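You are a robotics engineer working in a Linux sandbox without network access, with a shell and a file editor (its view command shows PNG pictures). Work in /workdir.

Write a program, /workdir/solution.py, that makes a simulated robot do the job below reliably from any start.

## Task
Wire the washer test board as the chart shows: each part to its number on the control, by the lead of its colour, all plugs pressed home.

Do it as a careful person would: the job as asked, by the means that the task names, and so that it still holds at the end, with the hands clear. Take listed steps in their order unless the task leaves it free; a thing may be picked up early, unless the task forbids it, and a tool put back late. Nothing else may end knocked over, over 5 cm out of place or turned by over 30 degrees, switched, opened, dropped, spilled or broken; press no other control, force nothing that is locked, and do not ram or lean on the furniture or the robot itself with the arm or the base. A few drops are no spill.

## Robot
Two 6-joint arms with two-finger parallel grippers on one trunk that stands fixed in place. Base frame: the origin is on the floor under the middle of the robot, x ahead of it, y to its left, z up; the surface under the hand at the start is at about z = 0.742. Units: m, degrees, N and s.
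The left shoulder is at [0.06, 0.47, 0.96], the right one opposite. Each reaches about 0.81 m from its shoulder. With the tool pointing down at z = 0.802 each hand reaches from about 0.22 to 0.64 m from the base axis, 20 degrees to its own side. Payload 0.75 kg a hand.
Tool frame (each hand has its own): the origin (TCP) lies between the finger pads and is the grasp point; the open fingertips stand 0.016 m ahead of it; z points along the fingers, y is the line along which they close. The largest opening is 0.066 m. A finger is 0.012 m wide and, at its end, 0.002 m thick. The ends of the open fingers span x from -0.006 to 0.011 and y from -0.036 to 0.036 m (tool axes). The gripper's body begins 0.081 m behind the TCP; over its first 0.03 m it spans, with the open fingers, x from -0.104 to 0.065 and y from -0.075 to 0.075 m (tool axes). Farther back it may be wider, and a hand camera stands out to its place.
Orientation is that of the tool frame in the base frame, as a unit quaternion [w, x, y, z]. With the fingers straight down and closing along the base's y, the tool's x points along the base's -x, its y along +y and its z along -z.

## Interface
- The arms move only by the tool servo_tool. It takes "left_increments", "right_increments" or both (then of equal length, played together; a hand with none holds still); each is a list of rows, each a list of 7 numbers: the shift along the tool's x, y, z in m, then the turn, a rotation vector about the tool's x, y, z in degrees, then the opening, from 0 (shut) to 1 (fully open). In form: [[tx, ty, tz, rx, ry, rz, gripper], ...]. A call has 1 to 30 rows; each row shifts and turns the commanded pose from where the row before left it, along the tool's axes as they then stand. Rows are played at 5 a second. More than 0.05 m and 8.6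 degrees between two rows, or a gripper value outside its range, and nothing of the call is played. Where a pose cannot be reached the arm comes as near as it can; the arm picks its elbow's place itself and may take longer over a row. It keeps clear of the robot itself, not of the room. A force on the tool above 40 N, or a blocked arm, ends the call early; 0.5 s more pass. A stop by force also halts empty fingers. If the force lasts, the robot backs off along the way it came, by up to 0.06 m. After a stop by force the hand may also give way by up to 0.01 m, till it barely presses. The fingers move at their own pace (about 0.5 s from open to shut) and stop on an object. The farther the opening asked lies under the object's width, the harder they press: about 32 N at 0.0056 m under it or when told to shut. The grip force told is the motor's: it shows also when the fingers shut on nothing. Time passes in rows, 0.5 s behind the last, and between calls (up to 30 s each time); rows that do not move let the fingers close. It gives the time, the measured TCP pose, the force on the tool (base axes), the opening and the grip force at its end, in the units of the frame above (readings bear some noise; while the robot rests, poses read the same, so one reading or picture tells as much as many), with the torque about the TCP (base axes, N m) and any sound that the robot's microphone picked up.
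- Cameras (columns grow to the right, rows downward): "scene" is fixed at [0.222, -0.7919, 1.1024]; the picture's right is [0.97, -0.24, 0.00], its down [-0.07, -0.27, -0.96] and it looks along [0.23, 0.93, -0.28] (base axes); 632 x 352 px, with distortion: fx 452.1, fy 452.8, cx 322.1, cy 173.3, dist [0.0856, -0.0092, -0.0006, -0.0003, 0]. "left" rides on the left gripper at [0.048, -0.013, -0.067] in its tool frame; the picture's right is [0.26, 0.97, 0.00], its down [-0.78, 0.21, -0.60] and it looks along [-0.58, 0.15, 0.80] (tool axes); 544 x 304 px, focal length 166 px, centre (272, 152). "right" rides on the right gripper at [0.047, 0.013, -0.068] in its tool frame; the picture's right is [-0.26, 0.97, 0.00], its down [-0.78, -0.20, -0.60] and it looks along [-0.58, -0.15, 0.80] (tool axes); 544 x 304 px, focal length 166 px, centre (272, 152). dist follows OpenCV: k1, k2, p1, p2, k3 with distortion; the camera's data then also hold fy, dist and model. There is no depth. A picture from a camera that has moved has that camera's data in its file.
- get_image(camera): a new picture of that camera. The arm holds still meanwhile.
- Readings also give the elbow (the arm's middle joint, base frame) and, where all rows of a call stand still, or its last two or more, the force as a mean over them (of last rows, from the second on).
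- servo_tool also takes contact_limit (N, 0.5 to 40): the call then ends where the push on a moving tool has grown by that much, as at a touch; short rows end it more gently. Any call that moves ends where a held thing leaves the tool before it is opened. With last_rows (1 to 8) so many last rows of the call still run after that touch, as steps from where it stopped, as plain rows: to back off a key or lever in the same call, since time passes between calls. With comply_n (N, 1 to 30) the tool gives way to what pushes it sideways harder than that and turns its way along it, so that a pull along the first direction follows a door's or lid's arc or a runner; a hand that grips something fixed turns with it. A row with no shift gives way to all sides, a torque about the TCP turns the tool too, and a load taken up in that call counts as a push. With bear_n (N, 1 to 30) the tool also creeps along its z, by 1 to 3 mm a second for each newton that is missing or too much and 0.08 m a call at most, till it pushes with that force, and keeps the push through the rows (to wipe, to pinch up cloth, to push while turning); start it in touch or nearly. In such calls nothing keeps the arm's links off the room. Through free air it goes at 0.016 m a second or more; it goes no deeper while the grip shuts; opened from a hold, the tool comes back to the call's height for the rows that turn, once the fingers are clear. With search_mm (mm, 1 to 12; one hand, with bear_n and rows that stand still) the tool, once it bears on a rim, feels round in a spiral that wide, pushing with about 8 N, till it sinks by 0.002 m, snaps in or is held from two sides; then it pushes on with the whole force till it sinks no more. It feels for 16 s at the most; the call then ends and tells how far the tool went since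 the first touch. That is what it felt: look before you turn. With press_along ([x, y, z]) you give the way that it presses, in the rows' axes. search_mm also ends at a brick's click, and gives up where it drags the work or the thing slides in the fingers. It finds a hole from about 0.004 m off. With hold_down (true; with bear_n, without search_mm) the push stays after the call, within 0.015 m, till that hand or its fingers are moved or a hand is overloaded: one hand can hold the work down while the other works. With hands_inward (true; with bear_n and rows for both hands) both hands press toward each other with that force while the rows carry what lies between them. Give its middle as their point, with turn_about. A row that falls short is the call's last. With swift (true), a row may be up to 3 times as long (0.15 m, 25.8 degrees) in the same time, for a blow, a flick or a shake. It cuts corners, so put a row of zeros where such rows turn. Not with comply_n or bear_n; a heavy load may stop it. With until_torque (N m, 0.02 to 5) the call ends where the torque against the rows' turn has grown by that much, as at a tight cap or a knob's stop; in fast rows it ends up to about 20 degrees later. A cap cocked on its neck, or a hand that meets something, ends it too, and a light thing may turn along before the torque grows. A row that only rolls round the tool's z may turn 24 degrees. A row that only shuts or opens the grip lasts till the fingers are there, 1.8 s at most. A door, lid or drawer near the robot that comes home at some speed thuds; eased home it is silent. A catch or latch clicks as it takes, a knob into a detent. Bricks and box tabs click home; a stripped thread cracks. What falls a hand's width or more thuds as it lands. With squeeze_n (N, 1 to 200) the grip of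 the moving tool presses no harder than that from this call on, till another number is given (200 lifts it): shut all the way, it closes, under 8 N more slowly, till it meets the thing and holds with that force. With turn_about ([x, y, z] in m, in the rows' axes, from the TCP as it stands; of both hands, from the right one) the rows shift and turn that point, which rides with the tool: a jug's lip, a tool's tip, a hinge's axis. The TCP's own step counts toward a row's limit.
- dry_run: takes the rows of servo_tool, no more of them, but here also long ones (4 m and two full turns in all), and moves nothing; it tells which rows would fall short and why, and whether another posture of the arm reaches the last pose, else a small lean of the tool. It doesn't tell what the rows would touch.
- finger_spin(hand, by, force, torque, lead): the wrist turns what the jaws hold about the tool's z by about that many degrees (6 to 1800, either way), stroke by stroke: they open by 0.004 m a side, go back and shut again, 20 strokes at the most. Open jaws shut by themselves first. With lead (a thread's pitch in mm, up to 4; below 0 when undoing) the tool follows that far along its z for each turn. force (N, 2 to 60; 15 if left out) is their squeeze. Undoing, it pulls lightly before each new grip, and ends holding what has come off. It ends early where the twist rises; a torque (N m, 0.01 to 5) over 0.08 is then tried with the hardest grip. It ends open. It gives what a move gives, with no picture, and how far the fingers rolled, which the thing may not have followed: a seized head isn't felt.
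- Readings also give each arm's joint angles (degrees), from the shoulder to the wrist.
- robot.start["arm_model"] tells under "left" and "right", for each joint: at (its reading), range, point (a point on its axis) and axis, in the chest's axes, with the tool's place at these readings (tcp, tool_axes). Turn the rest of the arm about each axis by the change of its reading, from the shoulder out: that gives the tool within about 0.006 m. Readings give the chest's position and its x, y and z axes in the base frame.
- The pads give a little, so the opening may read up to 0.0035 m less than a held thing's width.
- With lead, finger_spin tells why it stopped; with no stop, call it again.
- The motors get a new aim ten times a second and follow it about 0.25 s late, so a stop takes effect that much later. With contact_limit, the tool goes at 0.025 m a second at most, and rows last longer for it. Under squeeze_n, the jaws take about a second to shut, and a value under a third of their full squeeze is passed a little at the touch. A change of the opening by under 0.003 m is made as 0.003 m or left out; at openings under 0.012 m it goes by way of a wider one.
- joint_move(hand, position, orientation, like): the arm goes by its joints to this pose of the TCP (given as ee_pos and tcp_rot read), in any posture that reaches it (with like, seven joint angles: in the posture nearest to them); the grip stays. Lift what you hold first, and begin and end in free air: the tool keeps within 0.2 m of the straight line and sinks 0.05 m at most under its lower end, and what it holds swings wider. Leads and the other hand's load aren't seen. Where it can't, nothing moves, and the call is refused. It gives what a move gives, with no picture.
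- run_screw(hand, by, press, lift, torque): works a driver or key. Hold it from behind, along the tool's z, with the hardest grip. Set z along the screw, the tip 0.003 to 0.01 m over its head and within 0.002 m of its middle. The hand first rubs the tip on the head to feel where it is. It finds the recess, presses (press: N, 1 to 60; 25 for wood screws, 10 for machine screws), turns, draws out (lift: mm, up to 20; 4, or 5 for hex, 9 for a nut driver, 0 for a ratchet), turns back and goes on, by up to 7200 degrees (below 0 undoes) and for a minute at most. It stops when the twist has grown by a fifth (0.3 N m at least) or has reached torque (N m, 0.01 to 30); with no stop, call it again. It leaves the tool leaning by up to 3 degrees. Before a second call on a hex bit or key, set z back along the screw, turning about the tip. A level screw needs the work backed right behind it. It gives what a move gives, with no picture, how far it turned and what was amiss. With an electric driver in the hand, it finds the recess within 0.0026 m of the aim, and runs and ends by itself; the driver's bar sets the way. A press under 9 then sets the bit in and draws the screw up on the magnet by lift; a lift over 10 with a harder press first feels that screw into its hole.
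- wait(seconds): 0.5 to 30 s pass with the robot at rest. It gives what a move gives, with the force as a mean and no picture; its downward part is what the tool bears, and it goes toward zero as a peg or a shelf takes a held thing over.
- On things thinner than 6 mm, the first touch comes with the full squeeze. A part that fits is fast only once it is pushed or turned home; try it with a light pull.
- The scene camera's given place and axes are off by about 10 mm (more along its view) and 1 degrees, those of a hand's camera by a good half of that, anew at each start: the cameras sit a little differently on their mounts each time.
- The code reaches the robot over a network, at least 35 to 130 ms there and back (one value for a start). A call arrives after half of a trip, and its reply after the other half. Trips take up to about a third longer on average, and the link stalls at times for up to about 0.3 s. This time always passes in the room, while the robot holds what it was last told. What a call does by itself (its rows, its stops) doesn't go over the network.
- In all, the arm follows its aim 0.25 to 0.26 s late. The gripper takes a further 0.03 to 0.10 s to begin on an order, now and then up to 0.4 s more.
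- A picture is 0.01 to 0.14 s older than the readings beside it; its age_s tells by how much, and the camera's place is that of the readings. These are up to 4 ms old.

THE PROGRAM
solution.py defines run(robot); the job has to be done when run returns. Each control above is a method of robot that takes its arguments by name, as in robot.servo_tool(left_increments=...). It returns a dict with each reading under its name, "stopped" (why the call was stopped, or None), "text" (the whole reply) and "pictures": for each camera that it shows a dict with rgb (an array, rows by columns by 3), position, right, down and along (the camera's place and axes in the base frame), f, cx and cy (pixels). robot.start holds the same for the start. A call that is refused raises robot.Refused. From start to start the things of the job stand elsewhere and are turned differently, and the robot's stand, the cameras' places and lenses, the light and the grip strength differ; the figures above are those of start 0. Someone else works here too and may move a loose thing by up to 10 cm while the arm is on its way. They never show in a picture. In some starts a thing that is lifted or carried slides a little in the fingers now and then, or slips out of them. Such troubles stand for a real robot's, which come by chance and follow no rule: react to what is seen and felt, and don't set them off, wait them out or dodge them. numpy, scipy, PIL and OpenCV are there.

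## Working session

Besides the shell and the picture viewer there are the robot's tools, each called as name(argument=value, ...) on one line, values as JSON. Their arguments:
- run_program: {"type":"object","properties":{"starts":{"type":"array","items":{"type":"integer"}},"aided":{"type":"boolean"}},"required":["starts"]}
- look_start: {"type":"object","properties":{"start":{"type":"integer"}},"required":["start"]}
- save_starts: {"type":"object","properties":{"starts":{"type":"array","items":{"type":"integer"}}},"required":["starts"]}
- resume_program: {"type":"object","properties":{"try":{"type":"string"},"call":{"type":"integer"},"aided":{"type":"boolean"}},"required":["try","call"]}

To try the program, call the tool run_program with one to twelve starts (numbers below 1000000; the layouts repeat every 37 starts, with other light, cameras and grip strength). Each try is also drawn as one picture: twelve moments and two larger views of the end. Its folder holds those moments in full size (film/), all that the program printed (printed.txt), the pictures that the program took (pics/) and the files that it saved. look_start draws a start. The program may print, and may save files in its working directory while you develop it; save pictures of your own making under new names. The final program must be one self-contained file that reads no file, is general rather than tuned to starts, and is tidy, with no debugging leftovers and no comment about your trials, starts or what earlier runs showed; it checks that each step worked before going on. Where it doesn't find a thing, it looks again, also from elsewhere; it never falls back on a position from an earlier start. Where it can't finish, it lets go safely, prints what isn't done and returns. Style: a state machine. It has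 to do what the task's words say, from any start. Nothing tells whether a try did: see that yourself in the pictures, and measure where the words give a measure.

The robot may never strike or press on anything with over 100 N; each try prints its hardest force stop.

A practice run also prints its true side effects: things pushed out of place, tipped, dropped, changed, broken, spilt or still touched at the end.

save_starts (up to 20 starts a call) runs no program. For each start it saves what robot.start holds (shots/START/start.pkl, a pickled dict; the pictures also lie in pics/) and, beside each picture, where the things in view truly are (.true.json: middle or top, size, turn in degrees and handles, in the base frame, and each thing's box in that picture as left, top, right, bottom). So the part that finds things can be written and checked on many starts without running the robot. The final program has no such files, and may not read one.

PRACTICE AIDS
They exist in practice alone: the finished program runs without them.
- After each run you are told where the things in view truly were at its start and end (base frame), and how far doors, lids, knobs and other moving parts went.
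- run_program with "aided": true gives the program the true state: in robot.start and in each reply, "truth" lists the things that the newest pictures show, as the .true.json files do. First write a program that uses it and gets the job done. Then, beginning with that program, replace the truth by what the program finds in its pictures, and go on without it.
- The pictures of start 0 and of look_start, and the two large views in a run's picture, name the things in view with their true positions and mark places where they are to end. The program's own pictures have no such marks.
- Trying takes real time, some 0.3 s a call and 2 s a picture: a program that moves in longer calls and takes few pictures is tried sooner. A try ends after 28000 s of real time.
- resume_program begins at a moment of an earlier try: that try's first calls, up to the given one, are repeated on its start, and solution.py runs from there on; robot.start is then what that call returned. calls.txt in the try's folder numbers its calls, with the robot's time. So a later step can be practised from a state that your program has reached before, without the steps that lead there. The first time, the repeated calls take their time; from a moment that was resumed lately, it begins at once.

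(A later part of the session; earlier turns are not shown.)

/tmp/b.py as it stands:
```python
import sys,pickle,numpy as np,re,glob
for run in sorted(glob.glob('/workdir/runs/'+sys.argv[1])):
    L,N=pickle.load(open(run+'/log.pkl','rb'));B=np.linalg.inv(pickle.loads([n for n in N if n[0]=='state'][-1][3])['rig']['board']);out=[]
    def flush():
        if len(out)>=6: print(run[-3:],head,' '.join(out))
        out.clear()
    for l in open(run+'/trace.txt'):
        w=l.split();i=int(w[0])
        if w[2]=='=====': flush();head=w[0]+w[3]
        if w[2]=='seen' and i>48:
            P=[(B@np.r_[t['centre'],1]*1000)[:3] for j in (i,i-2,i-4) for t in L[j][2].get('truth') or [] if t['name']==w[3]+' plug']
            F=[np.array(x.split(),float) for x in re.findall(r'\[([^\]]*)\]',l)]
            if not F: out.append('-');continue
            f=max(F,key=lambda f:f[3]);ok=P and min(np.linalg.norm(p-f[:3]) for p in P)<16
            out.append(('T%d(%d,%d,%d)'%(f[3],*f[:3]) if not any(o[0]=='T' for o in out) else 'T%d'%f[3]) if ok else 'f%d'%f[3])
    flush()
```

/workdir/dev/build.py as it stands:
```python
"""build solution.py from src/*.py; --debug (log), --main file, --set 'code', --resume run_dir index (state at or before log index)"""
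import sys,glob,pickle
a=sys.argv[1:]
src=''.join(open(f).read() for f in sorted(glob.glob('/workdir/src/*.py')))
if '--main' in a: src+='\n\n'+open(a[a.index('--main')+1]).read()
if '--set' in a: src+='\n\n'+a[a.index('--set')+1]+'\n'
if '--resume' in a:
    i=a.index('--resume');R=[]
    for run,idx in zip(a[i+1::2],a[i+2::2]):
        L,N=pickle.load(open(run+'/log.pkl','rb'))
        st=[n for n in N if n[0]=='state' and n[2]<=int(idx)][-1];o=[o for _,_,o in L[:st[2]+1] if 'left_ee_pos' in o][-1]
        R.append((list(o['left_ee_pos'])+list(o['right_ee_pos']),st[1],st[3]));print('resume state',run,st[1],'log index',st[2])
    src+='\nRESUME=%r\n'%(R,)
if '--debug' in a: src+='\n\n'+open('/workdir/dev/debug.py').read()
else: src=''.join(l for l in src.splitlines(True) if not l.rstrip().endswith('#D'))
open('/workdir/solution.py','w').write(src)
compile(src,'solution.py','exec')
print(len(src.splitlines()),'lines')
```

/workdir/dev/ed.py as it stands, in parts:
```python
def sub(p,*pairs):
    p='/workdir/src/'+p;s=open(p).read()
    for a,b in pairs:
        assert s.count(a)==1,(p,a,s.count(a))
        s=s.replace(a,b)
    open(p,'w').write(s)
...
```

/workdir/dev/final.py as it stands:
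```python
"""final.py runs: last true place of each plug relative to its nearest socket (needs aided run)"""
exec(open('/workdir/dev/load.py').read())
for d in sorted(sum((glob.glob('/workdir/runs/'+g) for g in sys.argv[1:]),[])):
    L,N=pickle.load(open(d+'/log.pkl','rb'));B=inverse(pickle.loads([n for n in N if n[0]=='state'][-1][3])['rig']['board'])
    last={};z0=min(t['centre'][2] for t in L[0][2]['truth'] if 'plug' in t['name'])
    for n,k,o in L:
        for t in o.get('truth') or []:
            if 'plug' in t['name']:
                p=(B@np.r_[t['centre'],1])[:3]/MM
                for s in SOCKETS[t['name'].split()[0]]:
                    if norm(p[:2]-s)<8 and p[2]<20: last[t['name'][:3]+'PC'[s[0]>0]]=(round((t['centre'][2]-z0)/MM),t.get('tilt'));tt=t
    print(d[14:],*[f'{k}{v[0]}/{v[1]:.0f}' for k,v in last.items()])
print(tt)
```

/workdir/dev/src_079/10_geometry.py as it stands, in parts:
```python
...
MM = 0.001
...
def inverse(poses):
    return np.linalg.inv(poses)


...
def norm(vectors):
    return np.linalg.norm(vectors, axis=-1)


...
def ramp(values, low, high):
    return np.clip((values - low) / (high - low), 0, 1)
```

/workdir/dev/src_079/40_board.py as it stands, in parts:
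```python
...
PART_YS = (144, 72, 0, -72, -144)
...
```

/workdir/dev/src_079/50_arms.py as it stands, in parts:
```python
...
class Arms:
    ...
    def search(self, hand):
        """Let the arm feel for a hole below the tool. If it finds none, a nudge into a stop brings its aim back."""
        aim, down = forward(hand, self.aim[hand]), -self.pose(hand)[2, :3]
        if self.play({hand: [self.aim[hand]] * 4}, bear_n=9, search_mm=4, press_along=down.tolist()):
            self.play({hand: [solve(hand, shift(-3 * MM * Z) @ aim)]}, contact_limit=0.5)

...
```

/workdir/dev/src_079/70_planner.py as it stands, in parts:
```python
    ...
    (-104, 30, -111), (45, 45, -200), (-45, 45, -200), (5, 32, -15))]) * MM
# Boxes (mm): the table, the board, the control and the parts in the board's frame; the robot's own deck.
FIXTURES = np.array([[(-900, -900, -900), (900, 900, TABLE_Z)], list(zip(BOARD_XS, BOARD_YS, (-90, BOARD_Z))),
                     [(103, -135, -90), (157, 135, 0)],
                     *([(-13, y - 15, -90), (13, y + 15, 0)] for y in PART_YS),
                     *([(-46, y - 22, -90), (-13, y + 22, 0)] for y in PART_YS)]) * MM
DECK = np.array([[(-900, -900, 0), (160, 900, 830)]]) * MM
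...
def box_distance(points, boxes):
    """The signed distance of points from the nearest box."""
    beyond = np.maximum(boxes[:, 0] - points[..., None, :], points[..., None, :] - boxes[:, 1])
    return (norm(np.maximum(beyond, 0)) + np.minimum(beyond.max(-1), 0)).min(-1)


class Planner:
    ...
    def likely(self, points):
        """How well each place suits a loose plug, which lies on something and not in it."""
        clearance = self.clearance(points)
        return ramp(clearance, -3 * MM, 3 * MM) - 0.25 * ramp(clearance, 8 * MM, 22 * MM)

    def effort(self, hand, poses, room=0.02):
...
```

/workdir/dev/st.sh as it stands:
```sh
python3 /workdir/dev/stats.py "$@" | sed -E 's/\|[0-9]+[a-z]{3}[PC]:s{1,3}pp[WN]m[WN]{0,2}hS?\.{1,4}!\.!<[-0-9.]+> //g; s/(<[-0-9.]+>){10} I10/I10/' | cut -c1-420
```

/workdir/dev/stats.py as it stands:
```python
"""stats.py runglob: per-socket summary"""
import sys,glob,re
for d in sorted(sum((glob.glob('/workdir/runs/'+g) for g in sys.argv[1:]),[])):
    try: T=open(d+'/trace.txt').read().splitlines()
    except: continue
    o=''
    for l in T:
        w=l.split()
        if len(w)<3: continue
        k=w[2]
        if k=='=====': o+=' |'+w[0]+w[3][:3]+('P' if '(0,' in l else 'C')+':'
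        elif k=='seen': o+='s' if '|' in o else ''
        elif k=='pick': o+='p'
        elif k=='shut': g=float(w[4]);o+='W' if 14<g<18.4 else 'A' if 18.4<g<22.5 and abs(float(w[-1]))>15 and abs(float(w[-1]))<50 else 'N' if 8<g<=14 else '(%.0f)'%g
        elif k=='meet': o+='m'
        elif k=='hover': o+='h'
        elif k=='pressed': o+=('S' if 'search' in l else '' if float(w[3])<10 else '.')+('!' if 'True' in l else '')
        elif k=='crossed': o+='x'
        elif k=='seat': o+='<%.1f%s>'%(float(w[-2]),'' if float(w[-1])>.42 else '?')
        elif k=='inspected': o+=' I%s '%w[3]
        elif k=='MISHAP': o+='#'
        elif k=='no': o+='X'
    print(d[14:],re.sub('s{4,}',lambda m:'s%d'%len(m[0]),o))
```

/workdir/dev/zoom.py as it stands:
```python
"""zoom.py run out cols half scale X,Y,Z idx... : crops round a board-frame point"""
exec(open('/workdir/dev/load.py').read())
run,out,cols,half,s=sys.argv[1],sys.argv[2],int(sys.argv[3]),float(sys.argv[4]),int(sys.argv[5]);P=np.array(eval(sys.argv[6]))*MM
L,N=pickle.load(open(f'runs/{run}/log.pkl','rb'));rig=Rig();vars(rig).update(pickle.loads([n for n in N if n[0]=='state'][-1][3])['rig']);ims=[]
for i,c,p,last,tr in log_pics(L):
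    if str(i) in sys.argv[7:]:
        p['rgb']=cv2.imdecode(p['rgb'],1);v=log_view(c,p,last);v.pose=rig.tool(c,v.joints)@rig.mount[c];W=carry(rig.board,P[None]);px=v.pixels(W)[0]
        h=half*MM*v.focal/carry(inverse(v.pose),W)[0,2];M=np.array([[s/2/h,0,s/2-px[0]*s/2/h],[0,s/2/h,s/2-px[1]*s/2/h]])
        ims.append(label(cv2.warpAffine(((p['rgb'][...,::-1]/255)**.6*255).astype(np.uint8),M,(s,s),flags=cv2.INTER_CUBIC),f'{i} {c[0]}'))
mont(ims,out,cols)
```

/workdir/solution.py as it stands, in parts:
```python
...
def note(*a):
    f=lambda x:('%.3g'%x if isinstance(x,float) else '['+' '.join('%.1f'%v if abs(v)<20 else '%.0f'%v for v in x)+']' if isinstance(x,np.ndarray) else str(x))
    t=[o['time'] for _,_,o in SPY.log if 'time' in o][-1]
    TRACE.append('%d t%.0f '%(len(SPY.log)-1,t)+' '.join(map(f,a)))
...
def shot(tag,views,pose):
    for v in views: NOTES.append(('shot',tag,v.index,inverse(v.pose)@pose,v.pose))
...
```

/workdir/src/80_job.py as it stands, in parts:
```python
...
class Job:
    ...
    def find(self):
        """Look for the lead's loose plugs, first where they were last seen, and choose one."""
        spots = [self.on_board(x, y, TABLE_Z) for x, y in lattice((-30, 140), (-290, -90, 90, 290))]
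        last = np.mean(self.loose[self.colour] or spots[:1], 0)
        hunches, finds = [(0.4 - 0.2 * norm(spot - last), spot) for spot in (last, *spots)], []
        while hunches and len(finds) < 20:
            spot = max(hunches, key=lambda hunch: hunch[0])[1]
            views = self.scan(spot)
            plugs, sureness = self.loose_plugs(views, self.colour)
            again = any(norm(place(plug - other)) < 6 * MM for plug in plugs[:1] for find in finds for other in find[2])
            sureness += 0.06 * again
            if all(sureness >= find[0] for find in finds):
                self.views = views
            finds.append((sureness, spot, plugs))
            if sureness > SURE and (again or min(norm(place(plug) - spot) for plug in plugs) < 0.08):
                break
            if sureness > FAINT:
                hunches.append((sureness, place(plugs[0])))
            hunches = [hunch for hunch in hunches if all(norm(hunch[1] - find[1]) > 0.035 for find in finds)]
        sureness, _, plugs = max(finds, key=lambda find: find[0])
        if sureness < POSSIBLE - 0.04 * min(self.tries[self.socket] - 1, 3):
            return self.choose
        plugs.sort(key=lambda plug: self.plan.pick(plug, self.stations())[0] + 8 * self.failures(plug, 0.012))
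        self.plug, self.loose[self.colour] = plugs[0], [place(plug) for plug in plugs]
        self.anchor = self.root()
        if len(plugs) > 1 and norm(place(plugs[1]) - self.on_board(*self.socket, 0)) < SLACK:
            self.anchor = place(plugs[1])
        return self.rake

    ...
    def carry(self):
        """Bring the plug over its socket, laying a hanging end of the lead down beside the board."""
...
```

run_program(starts=[355,307,308,340,346,357,314,331,315,316,325,329], aided=true)

```text
start 355: the program ran to its end; ended at 1212 s after 669 calls; force stops 0; side effects: none; picture: runs/079_start355/film.png
truly, at the start (base frame, m): yellow lead middle [0.487, 0.47, 0.755]; yellow plug middle [0.526, 0.373, 0.756], turned -147.0 degrees; yellow plug middle [0.567, 0.4, 0.756], turned -142.0 degrees; red lead middle [0.416, -0.292, 0.753]; red plug middle [0.43, -0.187, 0.756], turned -21.0 degrees; red plug middle [0.474, -0.204, 0.756], turned -21.0 degrees; blue lead middle [0.261, 0.42, 0.753]; blue plug middle [0.314, 0.328, 0.756], turned -137.0 degrees; blue plug middle [0.349, 0.361, 0.756], turned -137.0 degrees; green lead middle [0.638, -0.241, 0.753]; green plug middle [0.626, -0.136, 0.756], turned -7.0 degrees; green plug middle [0.674, -0.142, 0.756], turned -7.0 degrees; black lead middle [0.459, 0.483, 0.755]; black plug middle [0.417, 0.385, 0.756], turned 168.0 degrees; black plug middle [0.458, 0.379, 0.756], turned 165.0 degrees
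truly, at the end (base frame, m): yellow lead middle [0.517, 0.252, 0.855]; yellow plug middle [0.423, 0.244, 0.807], turned 97.0 degrees; yellow plug middle [0.568, 0.169, 0.808], turned -83.0 degrees; red lead middle [0.519, 0.149, 0.843]; red plug middle [0.562, 0.22, 0.808], turned 97.0 degrees; red plug middle [0.432, 0.172, 0.808], turned -82.0 degrees; blue lead middle [0.527, 0.121, 0.826]; blue plug middle [0.58, 0.065, 0.808], turned 98.0 degrees; blue plug middle [0.441, 0.101, 0.807], turned 96.0 degrees; green lead middle [0.556, 0.007, 0.827]; green plug middle [0.45, 0.029, 0.807], turned 97.0 degrees; green plug middle [0.586, 0.014, 0.808], turned -82.0 degrees; black lead middle [0.553, 0.008, 0.851]; black plug middle [0.574, 0.117, 0.808], turned -83.0 degrees; black plug middle [0.458, -0.042, 0.807], turned -83.0 degrees
real 1601 s, cpu 97 s, pics 178, rss 257 MB

start 307: the program ran to its end; ended at 1188 s after 653 calls; force stops 0; side effects: none; picture: runs/079_start307/film.png
truly, at the start (base frame, m): yellow lead middle [0.477, 0.397, 0.749]; yellow plug middle [0.468, 0.292, 0.753], turned -172.0 degrees; yellow plug middle [0.516, 0.299, 0.753], turned -172.0 degrees; red lead middle [0.352, -0.345, 0.749]; red plug middle [0.335, -0.241, 0.753], turned -4.0 degrees; red plug middle [0.383, -0.244, 0.753], turned -4.0 degrees; blue lead middle [0.287, 0.366, 0.749]; blue plug middle [0.251, 0.266, 0.753], turned 173.0 degrees; blue plug middle [0.299, 0.261, 0.753], turned 173.0 degrees; green lead middle [0.533, -0.322, 0.749]; green plug middle [0.485, -0.228, 0.753], turned 14.0 degrees; green plug middle [0.532, -0.216, 0.753], turned 14.0 degrees; black lead middle [0.378, 0.357, 0.749]; black plug middle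 [0.358, 0.253, 0.753], turned -178.0 degrees; black plug middle [0.406, 0.255, 0.753], turned -178.0 degrees
truly, at the end (base frame, m): yellow lead middle [0.465, 0.125, 0.818]; yellow plug middle [0.364, 0.153, 0.804], turned 91.0 degrees; yellow plug middle [0.501, 0.065, 0.804], turned 92.0 degrees; red lead middle [0.433, 0.071, 0.81]; red plug middle [0.499, 0.117, 0.804], turned 91.0 degrees; red plug middle [0.366, 0.081, 0.804], turned -88.0 degrees; blue lead middle [0.442, -0.026, 0.81]; blue plug middle [0.369, 0.009, 0.804], turned -88.0 degrees; blue plug middle [0.504, -0.039, 0.804], turned -89.0 degrees; green lead middle [0.463, -0.099, 0.81]; green plug middle [0.371, -0.063, 0.804], turned 92.0 degrees; green plug middle [0.505, -0.091, 0.804], turned 92.0 degrees; black lead middle [0.438, -0.061, 0.824]; black plug middle [0.502, 0.013, 0.804], turned -89.0 degrees; black plug middle [0.373, -0.135, 0.804], turned -89.0 degrees
real 1595 s, cpu 98 s, pics 174, rss 267 MB

start 308: the program ran to its end; ended at 1339 s after 748 calls; force stops 0; side effects: none; picture: runs/079_start308/film.png
truly, at the start (base frame, m): yellow lead middle [0.489, 0.339, 0.733]; yellow plug middle [0.496, 0.233, 0.736], turned -163.0 degrees; yellow plug middle [0.542, 0.247, 0.736], turned -163.0 degrees; red lead middle [0.27, -0.369, 0.733]; red plug middle [0.303, -0.269, 0.736], turned -31.0 degrees; red plug middle [0.344, -0.294, 0.736], turned -31.0 degrees; blue lead middle [0.27, 0.298, 0.735]; blue plug middle [0.202, 0.213, 0.736], turned 152.0 degrees; blue plug middle [0.248, 0.197, 0.736], turned 153.0 degrees; green lead middle [0.525, -0.362, 0.733]; green plug middle [0.492, -0.262, 0.736], turned 5.0 degrees; green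 plug middle [0.539, -0.258, 0.736], turned 5.0 degrees; black lead middle [0.31, 0.328, 0.733]; black plug middle [0.351, 0.23, 0.736], turned -146.0 degrees; black plug middle [0.39, 0.257, 0.736], turned -146.0 degrees
truly, at the end (base frame, m): yellow lead middle [0.436, 0.1, 0.815]; yellow plug middle [0.335, 0.115, 0.788], turned 95.0 degrees; yellow plug middle [0.476, 0.033, 0.788], turned -86.0 degrees; red lead middle [0.407, 0.066, 0.809]; red plug middle [0.472, 0.084, 0.788], turned 94.0 degrees; red plug middle [0.34, 0.043, 0.788], turned -86.0 degrees; blue lead middle [0.453, -0.028, 0.808]; blue plug middle [0.345, -0.028, 0.788], turned 93.0 degrees; blue plug middle [0.482, -0.071, 0.788], turned -87.0 degrees; green lead middle [0.441, -0.133, 0.794]; green plug middle [0.35, -0.1, 0.788], turned 94.0 degrees; green plug middle [0.486, -0.122, 0.788], turned 93.0 degrees; black lead middle [0.414, -0.101, 0.812]; black plug middle [0.478, -0.019, 0.788], turned 93.0 degrees; black plug middle [0.355, -0.172, 0.788], turned -86.0 degrees
real 1631 s, cpu 108 s, pics 202, rss 276 MB

start 340: the program ran to its end; ended at 1499 s after 859 calls; force stops 1, the hardest at 52 N; side effects: none; picture: runs/079_start340/film.png
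truly, at the start (base frame, m): yellow lead middle [0.564, 0.39, 0.752]; yellow plug middle [0.541, 0.287, 0.755], turned -179.0 degrees; yellow plug middle [0.589, 0.287, 0.755], turned -179.0 degrees; red lead middle [0.353, -0.346, 0.752]; red plug middle [0.292, -0.26, 0.755], turned 22.0 degrees; red plug middle [0.336, -0.242, 0.755], turned 22.0 degrees; blue lead middle [0.301, 0.36, 0.752]; blue plug middle [0.278, 0.256, 0.755], turned -179.0 degrees; blue plug middle [0.326, 0.257, 0.755], turned -179.0 degrees; green lead middle [0.504, -0.326, 0.752]; green plug middle [0.48, -0.222, 0.755], turned -1.0 degrees; green plug middle [0.528, -0.223, 0.755], turned -1.0 degrees; black lead middle [0.426, 0.392, 0.752]; black plug middle [0.425, 0.286, 0.755], turned -168.0 degrees; black plug middle [0.472, 0.296, 0.755], turned -168.0 degrees
truly, at the end (base frame, m): yellow lead middle [0.505, 0.134, 0.841]; yellow plug middle [0.406, 0.159, 0.806], turned 87.0 degrees; yellow plug middle [0.535, 0.06, 0.806], turned 87.0 degrees; red lead middle [0.482, 0.13, 0.819]; red plug middle [0.403, 0.087, 0.807], turned -93.0 degrees; red plug middle [0.538, 0.112, 0.806], turned -93.0 degrees; blue lead middle [0.465, 0.023, 0.81]; blue plug middle [0.529, -0.044, 0.807], turned -92.0 degrees; blue plug middle [0.398, 0.015, 0.807], turned -92.0 degrees; green lead middle [0.484, -0.101, 0.814]; green plug middle [0.395, -0.057, 0.807], turned 87.0 degrees; green plug middle [0.527, -0.096, 0.806], turned 87.0 degrees; black lead middle [0.447, -0.024, 0.824]; black plug middle [0.391, -0.128, 0.807], turned -93.0 degrees; black plug middle [0.532, 0.007, 0.807], turned -93.0 degrees
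In pick: stopped in row 2 (left hand): the force on the tool passed its limit at 52 N (the readings are from after the stop); the commanded pose is now the measured one
real 2073 s, cpu 149 s, pics 261, rss 292 MB

start 346: the program ran to its end; ended at 1336 s after 722 calls; force stops 0; side effects: none; picture: runs/079_start346/film.png
truly, at the start (base frame, m): yellow lead middle [0.571, 0.355, 0.752]; yellow plug middle [0.559, 0.251, 0.755], turned -177.0 degrees; yellow plug middle [0.606, 0.254, 0.755], turned -173.0 degrees; red lead middle [0.349, -0.33, 0.752]; red plug middle [0.346, -0.224, 0.755], turned -11.0 degrees; red plug middle [0.393, -0.234, 0.755], turned -11.0 degrees; blue lead middle [0.393, 0.411, 0.752]; blue plug middle [0.361, 0.31, 0.755], turned 176.0 degrees; blue plug middle [0.409, 0.306, 0.755], turned 176.0 degrees; green lead middle [0.516, -0.364, 0.752]; green plug middle [0.537, -0.26, 0.755], turned -25.0 degrees; green plug middle [0.58, -0.28, 0.755], turned -25.0 degrees; black lead middle [0.49, 0.382, 0.752]; black plug middle [0.458, 0.281, 0.755], turned 171.0 degrees; black plug middle [0.499, 0.277, 0.755], turned 170.0 degrees
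truly, at the end (base frame, m): yellow lead middle [0.511, 0.097, 0.857]; yellow plug middle [0.439, 0.163, 0.806], turned 86.0 degrees; yellow plug middle [0.566, 0.061, 0.806], turned 86.0 degrees; red lead middle [0.497, 0.078, 0.814]; red plug middle [0.57, 0.113, 0.806], turned 85.0 degrees; red plug middle [0.434, 0.091, 0.806], turned -94.0 degrees; blue lead middle [0.491, -0.013, 0.815]; blue plug middle [0.559, -0.042, 0.806], turned -95.0 degrees; blue plug middle [0.428, 0.02, 0.807], turned -94.0 degrees; green lead middle [0.507, -0.101, 0.812]; green plug middle [0.424, -0.053, 0.806], turned 86.0 degrees; green plug middle [0.555, -0.094, 0.806], turned 86.0 degrees; black lead middle [0.489, -0.033, 0.855]; black plug middle [0.563, 0.01, 0.807], turned -94.0 degrees; black plug middle [0.419, -0.124, 0.806], turned -94.0 degrees
In meet: stopped in row 7 (left hand): the held thing left the tool; the commanded pose is now the measured one
real 1801 s, cpu 113 s, pics 188, rss 270 MB

start 357: the program ran to its end; ended at 1183 s after 659 calls; force stops 0; side effects: none; picture: runs/079_start357/film.png
truly, at the start (base frame, m): yellow lead middle [0.585, 0.367, 0.752]; yellow plug middle [0.551, 0.267, 0.755], turned 175.0 degrees; yellow plug middle [0.599, 0.262, 0.755], turned 175.0 degrees; red lead middle [0.316, -0.353, 0.752]; red plug middle [0.337, -0.249, 0.755], turned -24.0 degrees; red plug middle [0.38, -0.269, 0.755], turned -24.0 degrees; blue lead middle [0.327, 0.36, 0.752]; blue plug middle [0.259, 0.279, 0.755], turned 153.0 degrees; blue plug middle [0.301, 0.257, 0.755], turned 153.0 degrees; green lead middle [0.547, -0.319, 0.752]; green plug middle [0.559, -0.214, 0.755], turned -20.0 degrees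; green plug middle [0.605, -0.231, 0.755], turned -20.0 degrees; black lead middle [0.435, 0.373, 0.752]; black plug middle [0.382, 0.281, 0.755], turned 163.0 degrees; black plug middle [0.428, 0.267, 0.755], turned 163.0 degrees; wiring chart middle [0.751, 0.132, 0.882], turned -87.0 degrees
truly, at the end (base frame, m): yellow lead middle [0.478, 0.154, 0.846]; yellow plug middle [0.38, 0.152, 0.806], turned 94.0 degrees; yellow plug middle [0.519, 0.069, 0.806], turned -86.0 degrees; red lead middle [0.456, 0.053, 0.826]; red plug middle [0.384, 0.08, 0.806], turned -85.0 degrees; red plug middle [0.516, 0.121, 0.806], turned -86.0 degrees; blue lead middle [0.462, -0.041, 0.83]; blue plug middle [0.388, 0.009, 0.807], turned -86.0 degrees; blue plug middle [0.525, -0.035, 0.806], turned -87.0 degrees; green lead middle [0.482, -0.107, 0.809]; green plug middle [0.393, -0.063, 0.806], turned 94.0 degrees; green plug middle [0.529, -0.087, 0.806], turned -87.0 degrees; black lead middle [0.434, -0.081, 0.843]; black plug middle [0.522, 0.016, 0.807], turned -87.0 degrees; black plug middle [0.397, -0.135, 0.807], turned -86.0 degrees
real 1621 s, cpu 96 s, pics 172, rss 263 MB

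start 314: the program ran to its end; ended at 1510 s after 828 calls; force stops 0; side effects: none; picture: runs/079_start314/film.png
truly, at the start (base frame, m): yellow lead middle [0.679, 0.33, 0.749]; yellow plug middle [0.616, 0.245, 0.752], turned 156.0 degrees; yellow plug middle [0.66, 0.226, 0.752], turned 156.0 degrees; red lead middle [0.42, -0.387, 0.749]; red plug middle [0.442, -0.284, 0.752], turned -25.0 degrees; red plug middle [0.485, -0.304, 0.752], turned -25.0 degrees; blue lead middle [0.323, 0.344, 0.75]; blue plug middle [0.299, 0.237, 0.752], turned 176.0 degrees; blue plug middle [0.344, 0.246, 0.752], turned 175.0 degrees; green lead middle [0.54, -0.339, 0.749]; green plug middle [0.485, -0.246, 0.752], turned 4.0 degrees; green plug middle [0.533, -0.242, 0.752], turned 4.0 degrees; black lead middle [0.37, 0.369, 0.75]; black plug middle [0.403, 0.276, 0.752], turned -142.0 degrees; black plug middle [0.444, 0.285, 0.752], turned -148.0 degrees
truly, at the end (base frame, m): yellow lead middle [0.515, 0.136, 0.849]; yellow plug middle [0.425, 0.13, 0.803], turned 97.0 degrees; yellow plug middle [0.569, 0.054, 0.803], turned -83.0 degrees; red lead middle [0.496, 0.051, 0.814]; red plug middle [0.434, 0.058, 0.803], turned -84.0 degrees; red plug middle [0.563, 0.106, 0.803], turned -83.0 degrees; blue lead middle [0.514, -0.085, 0.837]; blue plug middle [0.442, -0.013, 0.804], turned -84.0 degrees; blue plug middle [0.581, -0.05, 0.804], turned -84.0 degrees; green lead middle [0.54, -0.053, 0.816]; green plug middle [0.45, -0.085, 0.803], turned 97.0 degrees; green plug middle [0.587, -0.101, 0.803], turned 97.0 degrees; black lead middle [0.535, -0.084, 0.829]; black plug middle [0.575, 0.002, 0.804], turned 95.0 degrees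; black plug middle [0.459, -0.156, 0.803], turned 96.0 degrees
In meet: stopped in row 5 (left hand): the held thing left the tool; the commanded pose is now the measured one
In lift: stopped in row 4 (left hand): the held thing left the tool; the commanded pose is now the measured one
In lift: stopped in row 6 (right hand): the held thing left the tool; the commanded pose is now the measured one
real 2022 s, cpu 108 s, pics 201, rss 275 MB

start 331: the program ran to its end; ended at 1280 s after 719 calls; force stops 0; side effects: none; picture: runs/079_start331/film.png
truly, at the start (base frame, m): yellow lead middle [0.618, 0.386, 0.739]; yellow plug middle [0.572, 0.29, 0.742], turned 168.0 degrees; yellow plug middle [0.619, 0.28, 0.742], turned 168.0 degrees; red lead middle [0.442, -0.328, 0.739]; red plug middle [0.416, -0.226, 0.742], turned 1.0 degrees; red plug middle [0.464, -0.225, 0.742], turned 1.0 degrees; blue lead middle [0.412, 0.378, 0.74]; blue plug middle [0.354, 0.296, 0.742], turned 159.0 degrees; blue plug middle [0.37, 0.281, 0.742], turned 146.0 degrees; green lead middle [0.557, -0.35, 0.739]; green plug middle [0.546, -0.245, 0.742], turned -7.0 degrees; green plug middle [0.594, -0.251, 0.742], turned -7.0 degrees; black lead middle [0.463, 0.363, 0.74]; black plug middle [0.439, 0.259, 0.742], turned 180.0 degrees; black plug middle [0.484, 0.259, 0.742], turned -180.0 degrees
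truly, at the end (base frame, m): yellow lead middle [0.546, 0.115, 0.826]; yellow plug middle [0.441, 0.145, 0.794], turned 91.0 degrees; yellow plug middle [0.577, 0.058, 0.794], turned 92.0 degrees; red lead middle [0.509, 0.092, 0.815]; red plug middle [0.576, 0.11, 0.794], turned 92.0 degrees; red plug middle [0.443, 0.073, 0.794], turned -89.0 degrees; blue lead middle [0.531, 0.028, 0.812]; blue plug middle [0.581, -0.046, 0.794], turned -89.0 degrees; blue plug middle [0.445, 0.001, 0.794], turned -89.0 degrees; green lead middle [0.536, -0.116, 0.795]; green plug middle [0.448, -0.071, 0.794], turned 91.0 degrees; green plug middle [0.583, -0.098, 0.794], turned -89.0 degrees; black lead middle [0.545, -0.084, 0.823]; black plug middle [0.45, -0.142, 0.794], turned 93.0 degrees; black plug middle [0.58, 0.005, 0.794], turned -89.0 degrees
real 1686 s, cpu 100 s, pics 177, rss 269 MB

start 315: the program ran to its end; ended at 1250 s after 694 calls; force stops 0; side effects: none; picture: runs/079_start315/film.png
truly, at the start (base frame, m): yellow lead middle [0.549, 0.443, 0.746]; yellow plug middle [0.508, 0.345, 0.749], turned 170.0 degrees; yellow plug middle [0.555, 0.337, 0.749], turned 170.0 degrees; red lead middle [0.304, -0.287, 0.746]; red plug middle [0.292, -0.182, 0.749], turned -7.0 degrees; red plug middle [0.34, -0.188, 0.749], turned -7.0 degrees; blue lead middle [0.27, 0.447, 0.762]; blue plug middle [0.282, 0.344, 0.752], turned 163.0 degrees; blue plug middle [0.312, 0.353, 0.753], turned 116.0 degrees; green lead middle [0.575, -0.292, 0.746]; green plug middle [0.503, -0.215, 0.749], turned 30.0 degrees; green plug middle [0.545, -0.191, 0.749], turned 30.0 degrees; black lead middle [0.375, 0.421, 0.746]; black plug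 middle [0.418, 0.322, 0.749], turned -149.0 degrees; black plug middle [0.454, 0.353, 0.749], turned -143.0 degrees; wiring chart middle [0.727, 0.172, 0.876], turned -106.0 degrees
truly, at the end (base frame, m): yellow lead middle [0.46, 0.207, 0.841]; yellow plug middle [0.365, 0.212, 0.801], turned 89.0 degrees; yellow plug middle [0.497, 0.117, 0.8], turned -91.0 degrees; red lead middle [0.439, 0.107, 0.822]; red plug middle [0.498, 0.169, 0.8], turned 89.0 degrees; red plug middle [0.363, 0.14, 0.801], turned -90.0 degrees; blue lead middle [0.453, 0.059, 0.818]; blue plug middle [0.494, 0.014, 0.801], turned 89.0 degrees; blue plug middle [0.361, 0.068, 0.8], turned 89.0 degrees; green lead middle [0.448, -0.045, 0.806]; green plug middle [0.36, -0.004, 0.8], turned 89.0 degrees; green plug middle [0.493, -0.039, 0.801], turned 89.0 degrees; black lead middle [0.417, -0.011, 0.813]; black plug middle [0.496, 0.065, 0.801], turned -91.0 degrees; black plug middle [0.358, -0.077, 0.801], turned -93.0 degrees
real 1718 s, cpu 122 s, pics 186, rss 266 MB

start 316: the program ran to its end; ended at 1347 s after 733 calls; force stops 0; side effects: none; picture: runs/079_start316/film.png
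truly, at the start (base frame, m): yellow lead middle [0.555, 0.368, 0.747]; yellow plug middle [0.555, 0.263, 0.75], turned -167.0 degrees; yellow plug middle [0.602, 0.274, 0.75], turned -167.0 degrees; red lead middle [0.322, -0.326, 0.747]; red plug middle [0.328, -0.221, 0.75], turned -16.0 degrees; red plug middle [0.374, -0.234, 0.75], turned -16.0 degrees; blue lead middle [0.321, 0.388, 0.747]; blue plug middle [0.352, 0.286, 0.75], turned -150.0 degrees; blue plug middle [0.394, 0.31, 0.75], turned -150.0 degrees; green lead middle [0.648, -0.33, 0.747]; green plug middle [0.567, -0.261, 0.75], turned 37.0 degrees; green plug middle [0.606, -0.233, 0.75], turned 37.0 degrees; black lead middle [0.448, 0.375, 0.747]; black plug middle [0.45, 0.269, 0.75], turned -166.0 degrees; black plug middle [0.496, 0.28, 0.75], turned -166.0 degrees; wiring chart middle [0.749, -0.017, 0.876], turned -91.0 degrees
truly, at the end (base frame, m): yellow lead middle [0.53, 0.112, 0.843]; yellow plug middle [0.444, 0.169, 0.801], turned 93.0 degrees; yellow plug middle [0.58, 0.081, 0.801], turned 92.0 degrees; red lead middle [0.51, 0.086, 0.813]; red plug middle [0.446, 0.097, 0.801], turned -88.0 degrees; red plug middle [0.579, 0.133, 0.801], turned -88.0 degrees; blue lead middle [0.52, -0.012, 0.809]; blue plug middle [0.584, -0.023, 0.801], turned -89.0 degrees; blue plug middle [0.448, 0.025, 0.801], turned -88.0 degrees; green lead middle [0.538, -0.086, 0.805]; green plug middle [0.451, -0.047, 0.802], turned 92.0 degrees; green plug middle [0.585, -0.075, 0.802], turned 92.0 degrees; black lead middle [0.521, -0.048, 0.817]; black plug middle [0.453, -0.119, 0.801], turned -88.0 degrees; black plug middle [0.582, 0.029, 0.801], turned 94.0 degrees
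real 1854 s, cpu 128 s, pics 195, rss 267 MB

start 325: the program ran to its end; ended at 1390 s after 788 calls; force stops 0; side effects: none; picture: runs/079_start325/film.png
truly, at the start (base frame, m): yellow lead middle [0.51, 0.398, 0.744]; yellow plug middle [0.445, 0.315, 0.747], turned 155.0 degrees; yellow plug middle [0.488, 0.295, 0.747], turned 155.0 degrees; red lead middle [0.314, -0.358, 0.744]; red plug middle [0.287, -0.255, 0.747], turned 1.0 degrees; red plug middle [0.335, -0.254, 0.747], turned 1.0 degrees; blue lead middle [0.311, 0.293, 0.744]; blue plug middle [0.242, 0.213, 0.747], turned 153.0 degrees; blue plug middle [0.284, 0.191, 0.747], turned 153.0 degrees; green lead middle [0.495, -0.355, 0.744]; green plug middle [0.476, -0.251, 0.747], turned -3.0 degrees; green plug middle [0.524, -0.254, 0.747], turned -3.0 degrees; black lead middle [0.389, 0.343, 0.744]; black plug middle [0.369, 0.239, 0.747], turned -178.0 degrees; black plug middle [0.417, 0.24, 0.747], turned -178.0 degrees; wiring chart middle [0.717, 0.046, 0.874], turned -78.0 degrees
truly, at the end (base frame, m): yellow lead middle [0.468, 0.13, 0.85]; yellow plug middle [0.516, 0.059, 0.799], turned 97.0 degrees; yellow plug middle [0.372, 0.135, 0.799], turned 97.0 degrees; red lead middle [0.447, 0.043, 0.827]; red plug middle [0.38, 0.064, 0.799], turned -83.0 degrees; red plug middle [0.51, 0.112, 0.799], turned -83.0 degrees; blue lead middle [0.482, 0.016, 0.817]; blue plug middle [0.389, -0.007, 0.799], turned -83.0 degrees; blue plug middle [0.528, -0.044, 0.799], turned -85.0 degrees; green lead middle [0.494, -0.104, 0.827]; green plug middle [0.533, -0.096, 0.799], turned -84.0 degrees; green plug middle [0.397, -0.079, 0.799], turned 96.0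 degrees; black lead middle [0.473, -0.072, 0.819]; black plug middle [0.405, -0.151, 0.799], turned -84.0 degrees; black plug middle [0.522, 0.007, 0.799], turned -84.0 degrees
real 1920 s, cpu 123 s, pics 208, rss 276 MB

start 329: the program ran to its end; ended at 1342 s after 753 calls; force stops 0; side effects: none; picture: runs/079_start329/film.png
truly, at the start (base frame, m): yellow lead middle [0.57, 0.458, 0.737]; yellow plug middle [0.542, 0.356, 0.74], turned 178.0 degrees; yellow plug middle [0.59, 0.355, 0.74], turned 178.0 degrees; red lead middle [0.374, -0.3, 0.737]; red plug middle [0.389, -0.196, 0.74], turned -21.0 degrees; red plug middle [0.434, -0.213, 0.74], turned -21.0 degrees; blue lead middle [0.28, 0.365, 0.737]; blue plug middle [0.289, 0.26, 0.74], turned -162.0 degrees; blue plug middle [0.335, 0.275, 0.74], turned -162.0 degrees; green lead middle [0.592, -0.32, 0.737]; green plug middle [0.556, -0.221, 0.74], turned 7.0 degrees; green plug middle [0.603, -0.215, 0.74], turned 7.0 degrees; black lead middle [0.471, 0.451, 0.737]; black plug middle [0.437, 0.351, 0.74], turned 174.0 degrees; black plug middle [0.485, 0.346, 0.74], turned 174.0 degrees; wiring chart middle [0.748, 0.09, 0.867], turned -91.0 degrees
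truly, at the end (base frame, m): yellow lead middle [0.515, 0.206, 0.829]; yellow plug middle [0.416, 0.201, 0.792], turned 96.0 degrees; yellow plug middle [0.558, 0.122, 0.792], turned -84.0 degrees; red lead middle [0.493, 0.101, 0.818]; red plug middle [0.423, 0.129, 0.792], turned -83.0 degrees; red plug middle [0.553, 0.174, 0.792], turned -85.0 degrees; blue lead middle [0.52, 0.072, 0.804]; blue plug middle [0.568, 0.018, 0.792], turned -84.0 degrees; blue plug middle [0.43, 0.057, 0.792], turned 95.0 degrees; green lead middle [0.526, -0.055, 0.793]; green plug middle [0.436, -0.014, 0.792], turned 95.0 degrees; green plug middle [0.572, -0.034, 0.792], turned -85.0 degrees; black lead middle [0.525, -0.019, 0.812]; black plug middle [0.563, 0.07, 0.792], turned 95.0 degrees; black plug middle [0.443, -0.087, 0.792], turned -85.0 degrees
real 1678 s, cpu 121 s, pics 213, rss 279 MB
```

```bash
cd /workdir; python3 dev/final.py '079_*' | cut -c1-200; sh dev/st.sh '079_*' | cut -c1-400; grep -h "rake\|stroke\|draw out" runs/079_*/trace.txt | cut -c1-100; grep -B6 "MISHAP" runs/079_start340/trace.txt | cut -c1-150; python3 /tmp/b.py '079_*'
```

```text
079_start307 greP51/1 greC51/1 bluC51/0 bluP51/1 blaP51/0 blaC51/1 redP51/1 redC51/1 yelP51/0 yelC51/3
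079_start308 greP52/0 greC52/2 bluC52/0 bluP52/0 blaP52/1 blaC52/1 redP52/1 redC52/2 yelP52/0 yelC52/2
079_start314 greC56/3 bluC52/3 bluP52/1 blaP51/1 redP51/0 yelP51/0
079_start315 greP51/0 greC52/2 bluC52/4 bluP51/0 blaP52/1 blaC52/2 redP52/0 redC51/0 yelP52/1 yelC51/0
079_start316 greP52/1 greC52/1 bluC51/1 bluP51/0 blaP51/1 blaC51/0 redP51/1 redC51/0 yelP51/1 yelC51/1
079_start325 greP52/1 greC52/1 bluC52/1 bluP52/2 blaP52/0 blaC52/2 redP52/0 redC52/2 yelP52/1 yelC52/1
079_start329 greC52/1 redC52/1
079_start331 greP52/0 greC52/2 bluC52/1 bluP52/1 blaP52/0 blaC52/3 redP52/0 redC52/0 yelP52/1 yelC52/0
079_start340 greP52/1 greC51/0 bluC52/0 bluP52/1 blaP52/3 blaC52/2 redP52/1 redC51/1 yelP51/0 yelC51/0
079_start346 greP51/0 greC51/0 bluC51/0 bluP52/2 blaP51/1 blaC52/4 redP51/0 redC51/0 yelP51/1 yelC51/0
079_start355 greP51/0 greC52/1 bluP51/1 bluC52/1 blaP51/0 blaC52/1 redP52/1 redC56/2 yelP51/0 yelC52/1
079_start357 greP51/0 greC51/0 bluC51/1 bluP52/0 blaP52/1 blaC52/1 redC51/1 yelP57/0 yelC51/0
{'name': 'black plug', 'centre': [0.397, -0.135, 0.807], 'size': [0.018, 0.012, 0.041], 'yaw': -86.0, 'tilt': 1, 'foot_top_z': [0.786, 0.827]}
079_start307  |370redP:sppWmWhh..!.!<0.5> |550yelC:sppNmWWh.!.!<0.4><1.1>I10 
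079_start308  |47greP:sppWmWWh..!.!<1.2>W......<0.1> |185bluC:spp(18)mWh.!.!<0.5> |237bluP:s5ppWmNWh.!.!<0.6> |519redC:sppWmWWh..!.!<2.0>W......<0.6> |652yelC:sppWmNWh.!.!<0.3>I10 
079_start314  |161bluC:sppWmWh......!.!<2.1>W......<1.6> |290blaP:sppWm# |313blaP:sppW# |334blaP:sppWmWhh...!.!<-0.8> |454redP:sppW# |645yelC:sppWmWWh.!.!<0.1><0.1><0.8><0.2><0.3><0.6><-0.2><0.5><1.5><0.2><3.1><1.8><2.0><0.3> I9  |749bluC:<2.1>W......<3.4>W......<0.2>I10 
079_start315  |172bluC:sppNmWhh..!.!<0.3> |342blaC:s5ppWmWhS!.!<0.3> |596yelC:sppWmWWh..!.!<0.4>I10 
079_start316  |47greP:sppWmWWh......<1.5>W.!.!<0.2> |287blaP:sppWmWhhSh.!.!<0.2> |356blaC:ssppNmNmWWh.!.!<0.5> |431redP:sppWm(21)Wh.!.!<-0.1> |623yelC:ssppWmNWh.!.!<0.2>I10 
079_start325  |214bluP:ss |578yelC:s5ppWmNWhh...!.!<-0.0><0.3><1.8><1.9><2.3><0.0><-0.3><0.6><0.6><0.1><0.2><0.3><0.8> I9  |725redP:<1.9>W......<-0.4>I10 
079_start329  |165bluP:sppWm(22)WWh..!.!<0.0> |344blaC:s15ppNmWh.!.!<-0.1> |652yelC:sppWmWWh..!.!<0.0>I10 
079_start331  |165bluC:sppWX |310blaP:sppNmWhS!.!<-0.5> |370blaC:sppNmAh.....!<1.1> |604yelC:sppNmWWh...!.!<2.3>W......<-0.3>I10 
079_start340  |218bluP:s4ppNmNmWWh.!.!<-0.1> |407blaC:s10pp# |476blaC:s7ppNmNmWWh.!.!<0.3> |755yelC:sppNmNWh..!.!<0.0>I10 
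079_start346  |272blaP:sppWm# |345blaC:ssppNmNmWWh.!.!<0.5> |608yelC:sppWmNWh..!.!<0.2?>W......<-0.1><0.7>I10 
079_start355  |112greC:sppWmWAh.!.!<0.1> |166bluP:sppWm(22)WWh.!.!<0.1> |229bluC:sppWmNWhS!.!<0.7> |337blaC:sppNmWhS!.!<0.3> |569yelC:sppWmWWh.!.!<0.5><0.5><0.6>I10 
079_start357  |47greP:sppWmWWmWWh.!.!<-0.2> |548yelC:sppWmWWh..!.!<-0.2>I10 
226 t372 rake 24 7.14 right [245 -162 -47] [190 -220 -47]
231 t382 stroke 3.25
468 t781 rake 15.1 35.8 left [-4.5 111 -47] [-74 71 -47]
534 t876 draw out
462 t772 seen black [-120 389 -43 15.9] [-120 391 -43 13.6] [-41 349 -37 17.1] [-110 286 -41 24] [-37 358 -38 8.6]
468 t781 seen black [-15.8 316 -37 25] [131 408 -38 23] [-13.0 322 -27 29] [-7.8 323 -37 24] [40 342 -42 16.4]
468 t781 rake 15.1 35.8 left [-4.5 111 -47] [-74 71 -47]
470 t787 pick left 0.495 13.9 [-27 100 -15.3] [-32 -47 4.2] [-49 -63 -63]
472 t788 pick left 0.505 16.5 [-26 98 -18.2] [-31 -47 11.6] [-53 -70 -61]
473 t790 STOP stopped in row 2 (left hand): the force on the tool passed its limit at 52 N (the readings are from after the stop); the commanded pose 
473 t790 MISHAP pick stopped in row 2 (left hand): the force on the tool passed its limit at 52 N (the readings are from after the stop); the commande
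329 344black T60(1,-333,-37) T54 f41 f18 f35 f21 f31 f28 f31 f35 f47 f41 f41 f40 f27
340 407black f20 f30 T47(-21,-270,-39) f28 f15 f21 f50 f42 f24 f29
340 476black f32 f43 f20 f35 f38 T44(-26,-273,-34) T65
```

```bash
cd /workdir; cat > /tmp/c.py <<'EOF'
import sys,pickle,numpy as np,re,glob
Fa=[];Tr=[]
for run in sorted(glob.glob('/workdir/runs/06[456]_*')+glob.glob('/workdir/runs/07[69]_*')):
    if run.endswith('076_start355'): continue
    L,N=pickle.load(open(run+'/log.pkl','rb'));B=np.linalg.inv(pickle.loads([n for n in N if n[0]=='state'][-1][3])['rig']['board']);got=[]
    for l in open(run+'/trace.txt'):
        w=l.split();i=int(w[0])
        if w[2]=='seen' and i>48:
            P=[(B@np.r_[t['centre'],1]*1000)[:3] for j in (i,i-2,i-4) for t in L[j][2].get('truth') or [] if t['name']==w[3]+' plug']
            F=[np.array(x.split(),float) for x in re.findall(r'\[([^\]]*)\]',l)]
            if not F: continue
            f=max(F,key=lambda f:f[3]);ok=P and min(np.linalg.norm(p-f[:3]) for p in P)<22
            if ok: Tr.append(f)
            elif f[3]>=45 and not any(np.linalg.norm(g-f[:3])<15 for g in got): got.append(f[:3]);Fa.append('%s %s %d,%d,%d:%d'%(run[-3:],w[3][:3],*f))
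print(' | '.join(Fa));Tr=np.array(Tr);print(len(Tr));print(Tr[(Tr[:,0]>-65)&(Tr[:,0]<5)&(abs(Tr[:,1])<185)].round().astype(int).tolist())
EOF
python3 /tmp/c.py; python3 dev/zoom.py 079_start340 view/a1.png 6 45 200 "(-23,-271,-37)" $(python3 - <<'EOF'
import re
I=[int(l.split()[0]) for l in open('/workdir/runs/079_start340/trace.txt') if 'seen black' in l and re.search(r'\[-2\d -27\d -3\d (47|65)',l)]
print(*[i-k for i in I for k in (4,2,0)])
EOF
)
```

```text
241 bla -33,-170,-12:45 | 248 yel 5,111,-22:46 | 252 bla 89,-195,-43:52 | 282 bla 200,250,-38:49 | 285 bla -26,97,-18:48 | 350 red -34,26,2:50 | 350 red -58,-199,-34:46 | 350 red -34,51,6:46 | 350 red 95,-197,-39:45 | 350 red -65,-217,-28:45 | 360 bla -168,147,-41:50 | 372 bla -26,101,-12:54 | 316 gre 127,-232,-32:49 | 329 bla -171,415,-40:47 | 340 blu -32,-30,-15:49 | 340 bla -22,101,-13:50
886
[[-10, 127, 4, 33], [-33, 18, 7, 46], [-32, 20, 4, 63]]
```

View /workdir/view/a1.png

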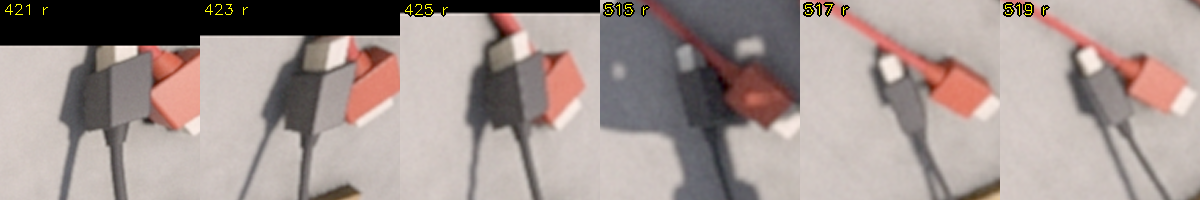

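```bash
cd /workdir; cat > /tmp/e.py <<'EOF'
exec(open('/workdir/dev/ed.py').read())
sub('80_job.py',('''            hunches = [hunch for hunch in hunches if all(norm(hunch[1] - find[1]) > 0.035 for find in finds)]
''','''            hunches = [(hope, spot) for hope, spot in hunches
                       if sum(norm(spot - find[1]) < 0.035 for find in finds) < (2 if hope > 0.4 else 1)]
'''))
sub('70_planner.py',('''# Boxes (mm): the table, the board, the control and the parts in the board's frame; the robot's own deck.
''','''# Boxes (mm): the parts, the table, the board, the control and the sockets in the board's frame; the robot's deck.
PARTS = np.array([[(-46, y - 22, -90), (-13, y + 22, 0)] for y in PART_YS]) * MM
'''),('''for y in PART_YS),
                     *([(-46, y - 22, -90), (-13, y + 22, 0)] for y in PART_YS)]) * MM''','''for y in PART_YS), *(PARTS / MM)]) * MM'''),
('''which lies on something and not in it."""
        clearance = self.clearance(points)
        return ramp(clearance, -3 * MM, 3 * MM) - 0.25 * ramp(clearance, 8 * MM, 22 * MM)
''','''which lies on something, not in it, and seldom among the parts."""
        clearance, from_parts = self.clearance(points), box_distance(carry(inverse(self.rig.board), points), PARTS)
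        doubt = np.maximum(ramp(clearance, 8 * MM, 22 * MM), ramp(from_parts, 16 * MM, 11 * MM))
        return ramp(clearance, -3 * MM, 3 * MM) * (1 - 0.25 * doubt)
'''))
EOF
python3 /tmp/e.py; python3 dev/tr.py 079_start331 165 215 | cut -c1-130; python3 dev/tr.py 079_start314 185 226 | cut -c1-130; python3 dev/hist.py 079_start314 blue C | cut -c1-400; cat dev/hist.py | head -5
```

```text
165 t287 ===== blue (134.7, -52) right
172 t297 seen blue [-82 298 -39 79] [-65 285 -39 43] [-66 282 -40 73] [-69 284 -37 38] [-79 298 -36 37] TRUE [-84 297 -39] t90 [-6
174 t302 pick left 0.801 0.256 [-82 298 -38] [57 0.0 -1.6] [-150 -0.0 100]
176 t304 pick left 0.803 0.246 [-82 298 -38] [57 0.0 -2.1] [-150 -0.0 100]
179 t307 straddle 0 [0.6 -0.6 12.4]
185 t313 straddle -0.033 [0.6 -1.5 0.7]
191 t319 eased [-0.9 5.3 15.6]
193 t321 shut left 16.7 [12.5 -0.8 15.8] -113 -0.139
195 t323 held left 0.781 69.1 [5.4 13.7] -112 moved 0.2 [-7.0 -2.1] 0.445
195 t323 no handover
198 t338 ===== blue (134.7, -52) right
204 t345 seen blue [96 238 -39 79] [95 238 -38 41] [-45 227 -31 54] [-44 227 -38 33] [87 241 -38 33] TRUE [ 93 237 -38] t85 [-54 2
206 t349 pick left 0.774 1.61 [95 238 -38] [-57 1.1 -5.0] [-3.9 90 3.9]
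208 t351 pick left 0.766 1.52 [95 238 -37] [-57 1.1 -4.2] [-0.0 90 -0.0]
212 t355 straddle 0 [-0.3 1.1 -0.1]
213 t356 shut left 16.7 [14.3 1.1 10.0] -90 0.0235
215 t358 held left 0.703 84.2 [13.9 9.4] -89.4 moved 0.00302 [-0.4 -0.5] 0.532
215 t358 meet 1.72 [-84 82 455] [-0.1 -1.0 0.1] 0.0603 [29 8.5 78 79 75 -3.6] [75 22 73 -107 50 17.4]
189 t321 shut right 16.9 [5.7 -0.8 14.8] 42.4 0.0344
193 t323 held left right 0.667 146 [5.5 16.8] 43.5 moved 0.333 [-0.2 2.0] 1.06
201 t353 held right 0.723 87.1 [6.0 16.1] 44.8 moved 0.259 [0.4 -0.6] 1.32
205 t357 hover [0.0 -0.8 -3.9 -0.1 0.3 0.3] [48 56 55 -47 44 64]
206 t358 pressed 2 False [0.1 -0.1 2.0 0.2 0.1 -0.1] [-2.0 0.1 4.8]
207 t359 pressed 9 False [0.1 -0.1 3.6 0.6 -0.3 -0.1] [-1.9 -1.6 11.4]
208 t362 pressed 12 False [0.1 0.2 6.6 0.6 -0.1 -0.1] [-1.4 -1.0 13.4]
209 t365 pressed 16 False [-0.3 0.1 6.8 0.8 -0.5 -0.1] [-2.6 -3.2 19.5]
210 t368 pressed 20 False [-0.6 -0.2 6.7 0.9 -0.5 -0.1] [-1.0 1.8 23]
211 t371 pressed 24 False [-0.5 -0.4 6.9 1.0 -0.4 -0.2] [1.0 0.2 26]
212 t374 pressed 28 False [-0.6 -0.7 7.1 1.0 -0.4 -0.1] [2.6 2.1 29]
213 t377 pressed 20 True [-1.3 -0.3 7.8 0.9 -0.5 -0.2] [-1.5 -2.7 22]
214 t381 pressed 28 True [-1.3 -0.9 7.8 0.9 -0.6 -0.0] [1.5 0.1 29]
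217 t385 seat (134.7, -52) 2.07 0.728
222 t390 shut right 16.8 [5.3 0.0 13.5] 39.9 0.0187
223 t394 pressed 12 False [-0.4 -0.0 6.8 0.6 -0.6 -0.1] [-4.4 -4.0 15.9]
224 t397 pressed 16 False [-0.3 -0.3 6.4 0.8 -0.4 0.2] [-3.5 -2.5 17.6]
225 t400 pressed 20 False [-0.1 -0.7 6.4 0.9 -0.5 0.2] [4.7 3.4 21]
226 t403 pressed 24 False [-0.2 -0.6 6.7 0.9 -0.4 0.1] [1.2 1.4 25]
['079_start314', 'blue', 'C'] 213:805/4 252:805/6 757:805/4 761:806/4 762:805/4 763:804/4
"""hist.py run colour P|C : true height history of the plug at that socket"""
exec(open('/workdir/dev/load.py').read())
d='/workdir/runs/'+sys.argv[1];c=sys.argv[2];s=SOCKETS[c]['PC'.index(sys.argv[3])]
L,N=pickle.load(open(d+'/log.pkl','rb'));B=inverse(pickle.loads([n for n in N if n[0]=='state'][-1][3])['rig']['board'])
last=None;out=[]
```

```bash
cd /workdir; rm -rf dev/src_080; cp -r src dev/src_080; python3 dev/build.py; awk 'length>120' solution.py; python3 -m pyflakes solution.py 2>/dev/null; grep -c "note(\|shot(\|SPY" solution.py; cat dev/final.py | head -30
```

```text
1723 lines
0
"""final.py runs: last true place of each plug relative to its nearest socket (needs aided run)"""
exec(open('/workdir/dev/load.py').read())
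for d in sorted(sum((glob.glob('/workdir/runs/'+g) for g in sys.argv[1:]),[])):
    L,N=pickle.load(open(d+'/log.pkl','rb'));B=inverse(pickle.loads([n for n in N if n[0]=='state'][-1][3])['rig']['board'])
    last={};z0=min(t['centre'][2] for t in L[0][2]['truth'] if 'plug' in t['name'])
    for n,k,o in L:
        for t in o.get('truth') or []:
            if 'plug' in t['name']:
                p=(B@np.r_[t['centre'],1])[:3]/MM
                for s in SOCKETS[t['name'].split()[0]]:
                    if norm(p[:2]-s)<8 and p[2]<20: last[t['name'][:3]+'PC'[s[0]>0]]=(round((t['centre'][2]-z0)/MM),t.get('tilt'));tt=t
    print(d[14:],*[f'{k}{v[0]}/{v[1]:.0f}' for k,v in last.items()])
print(tt)
```

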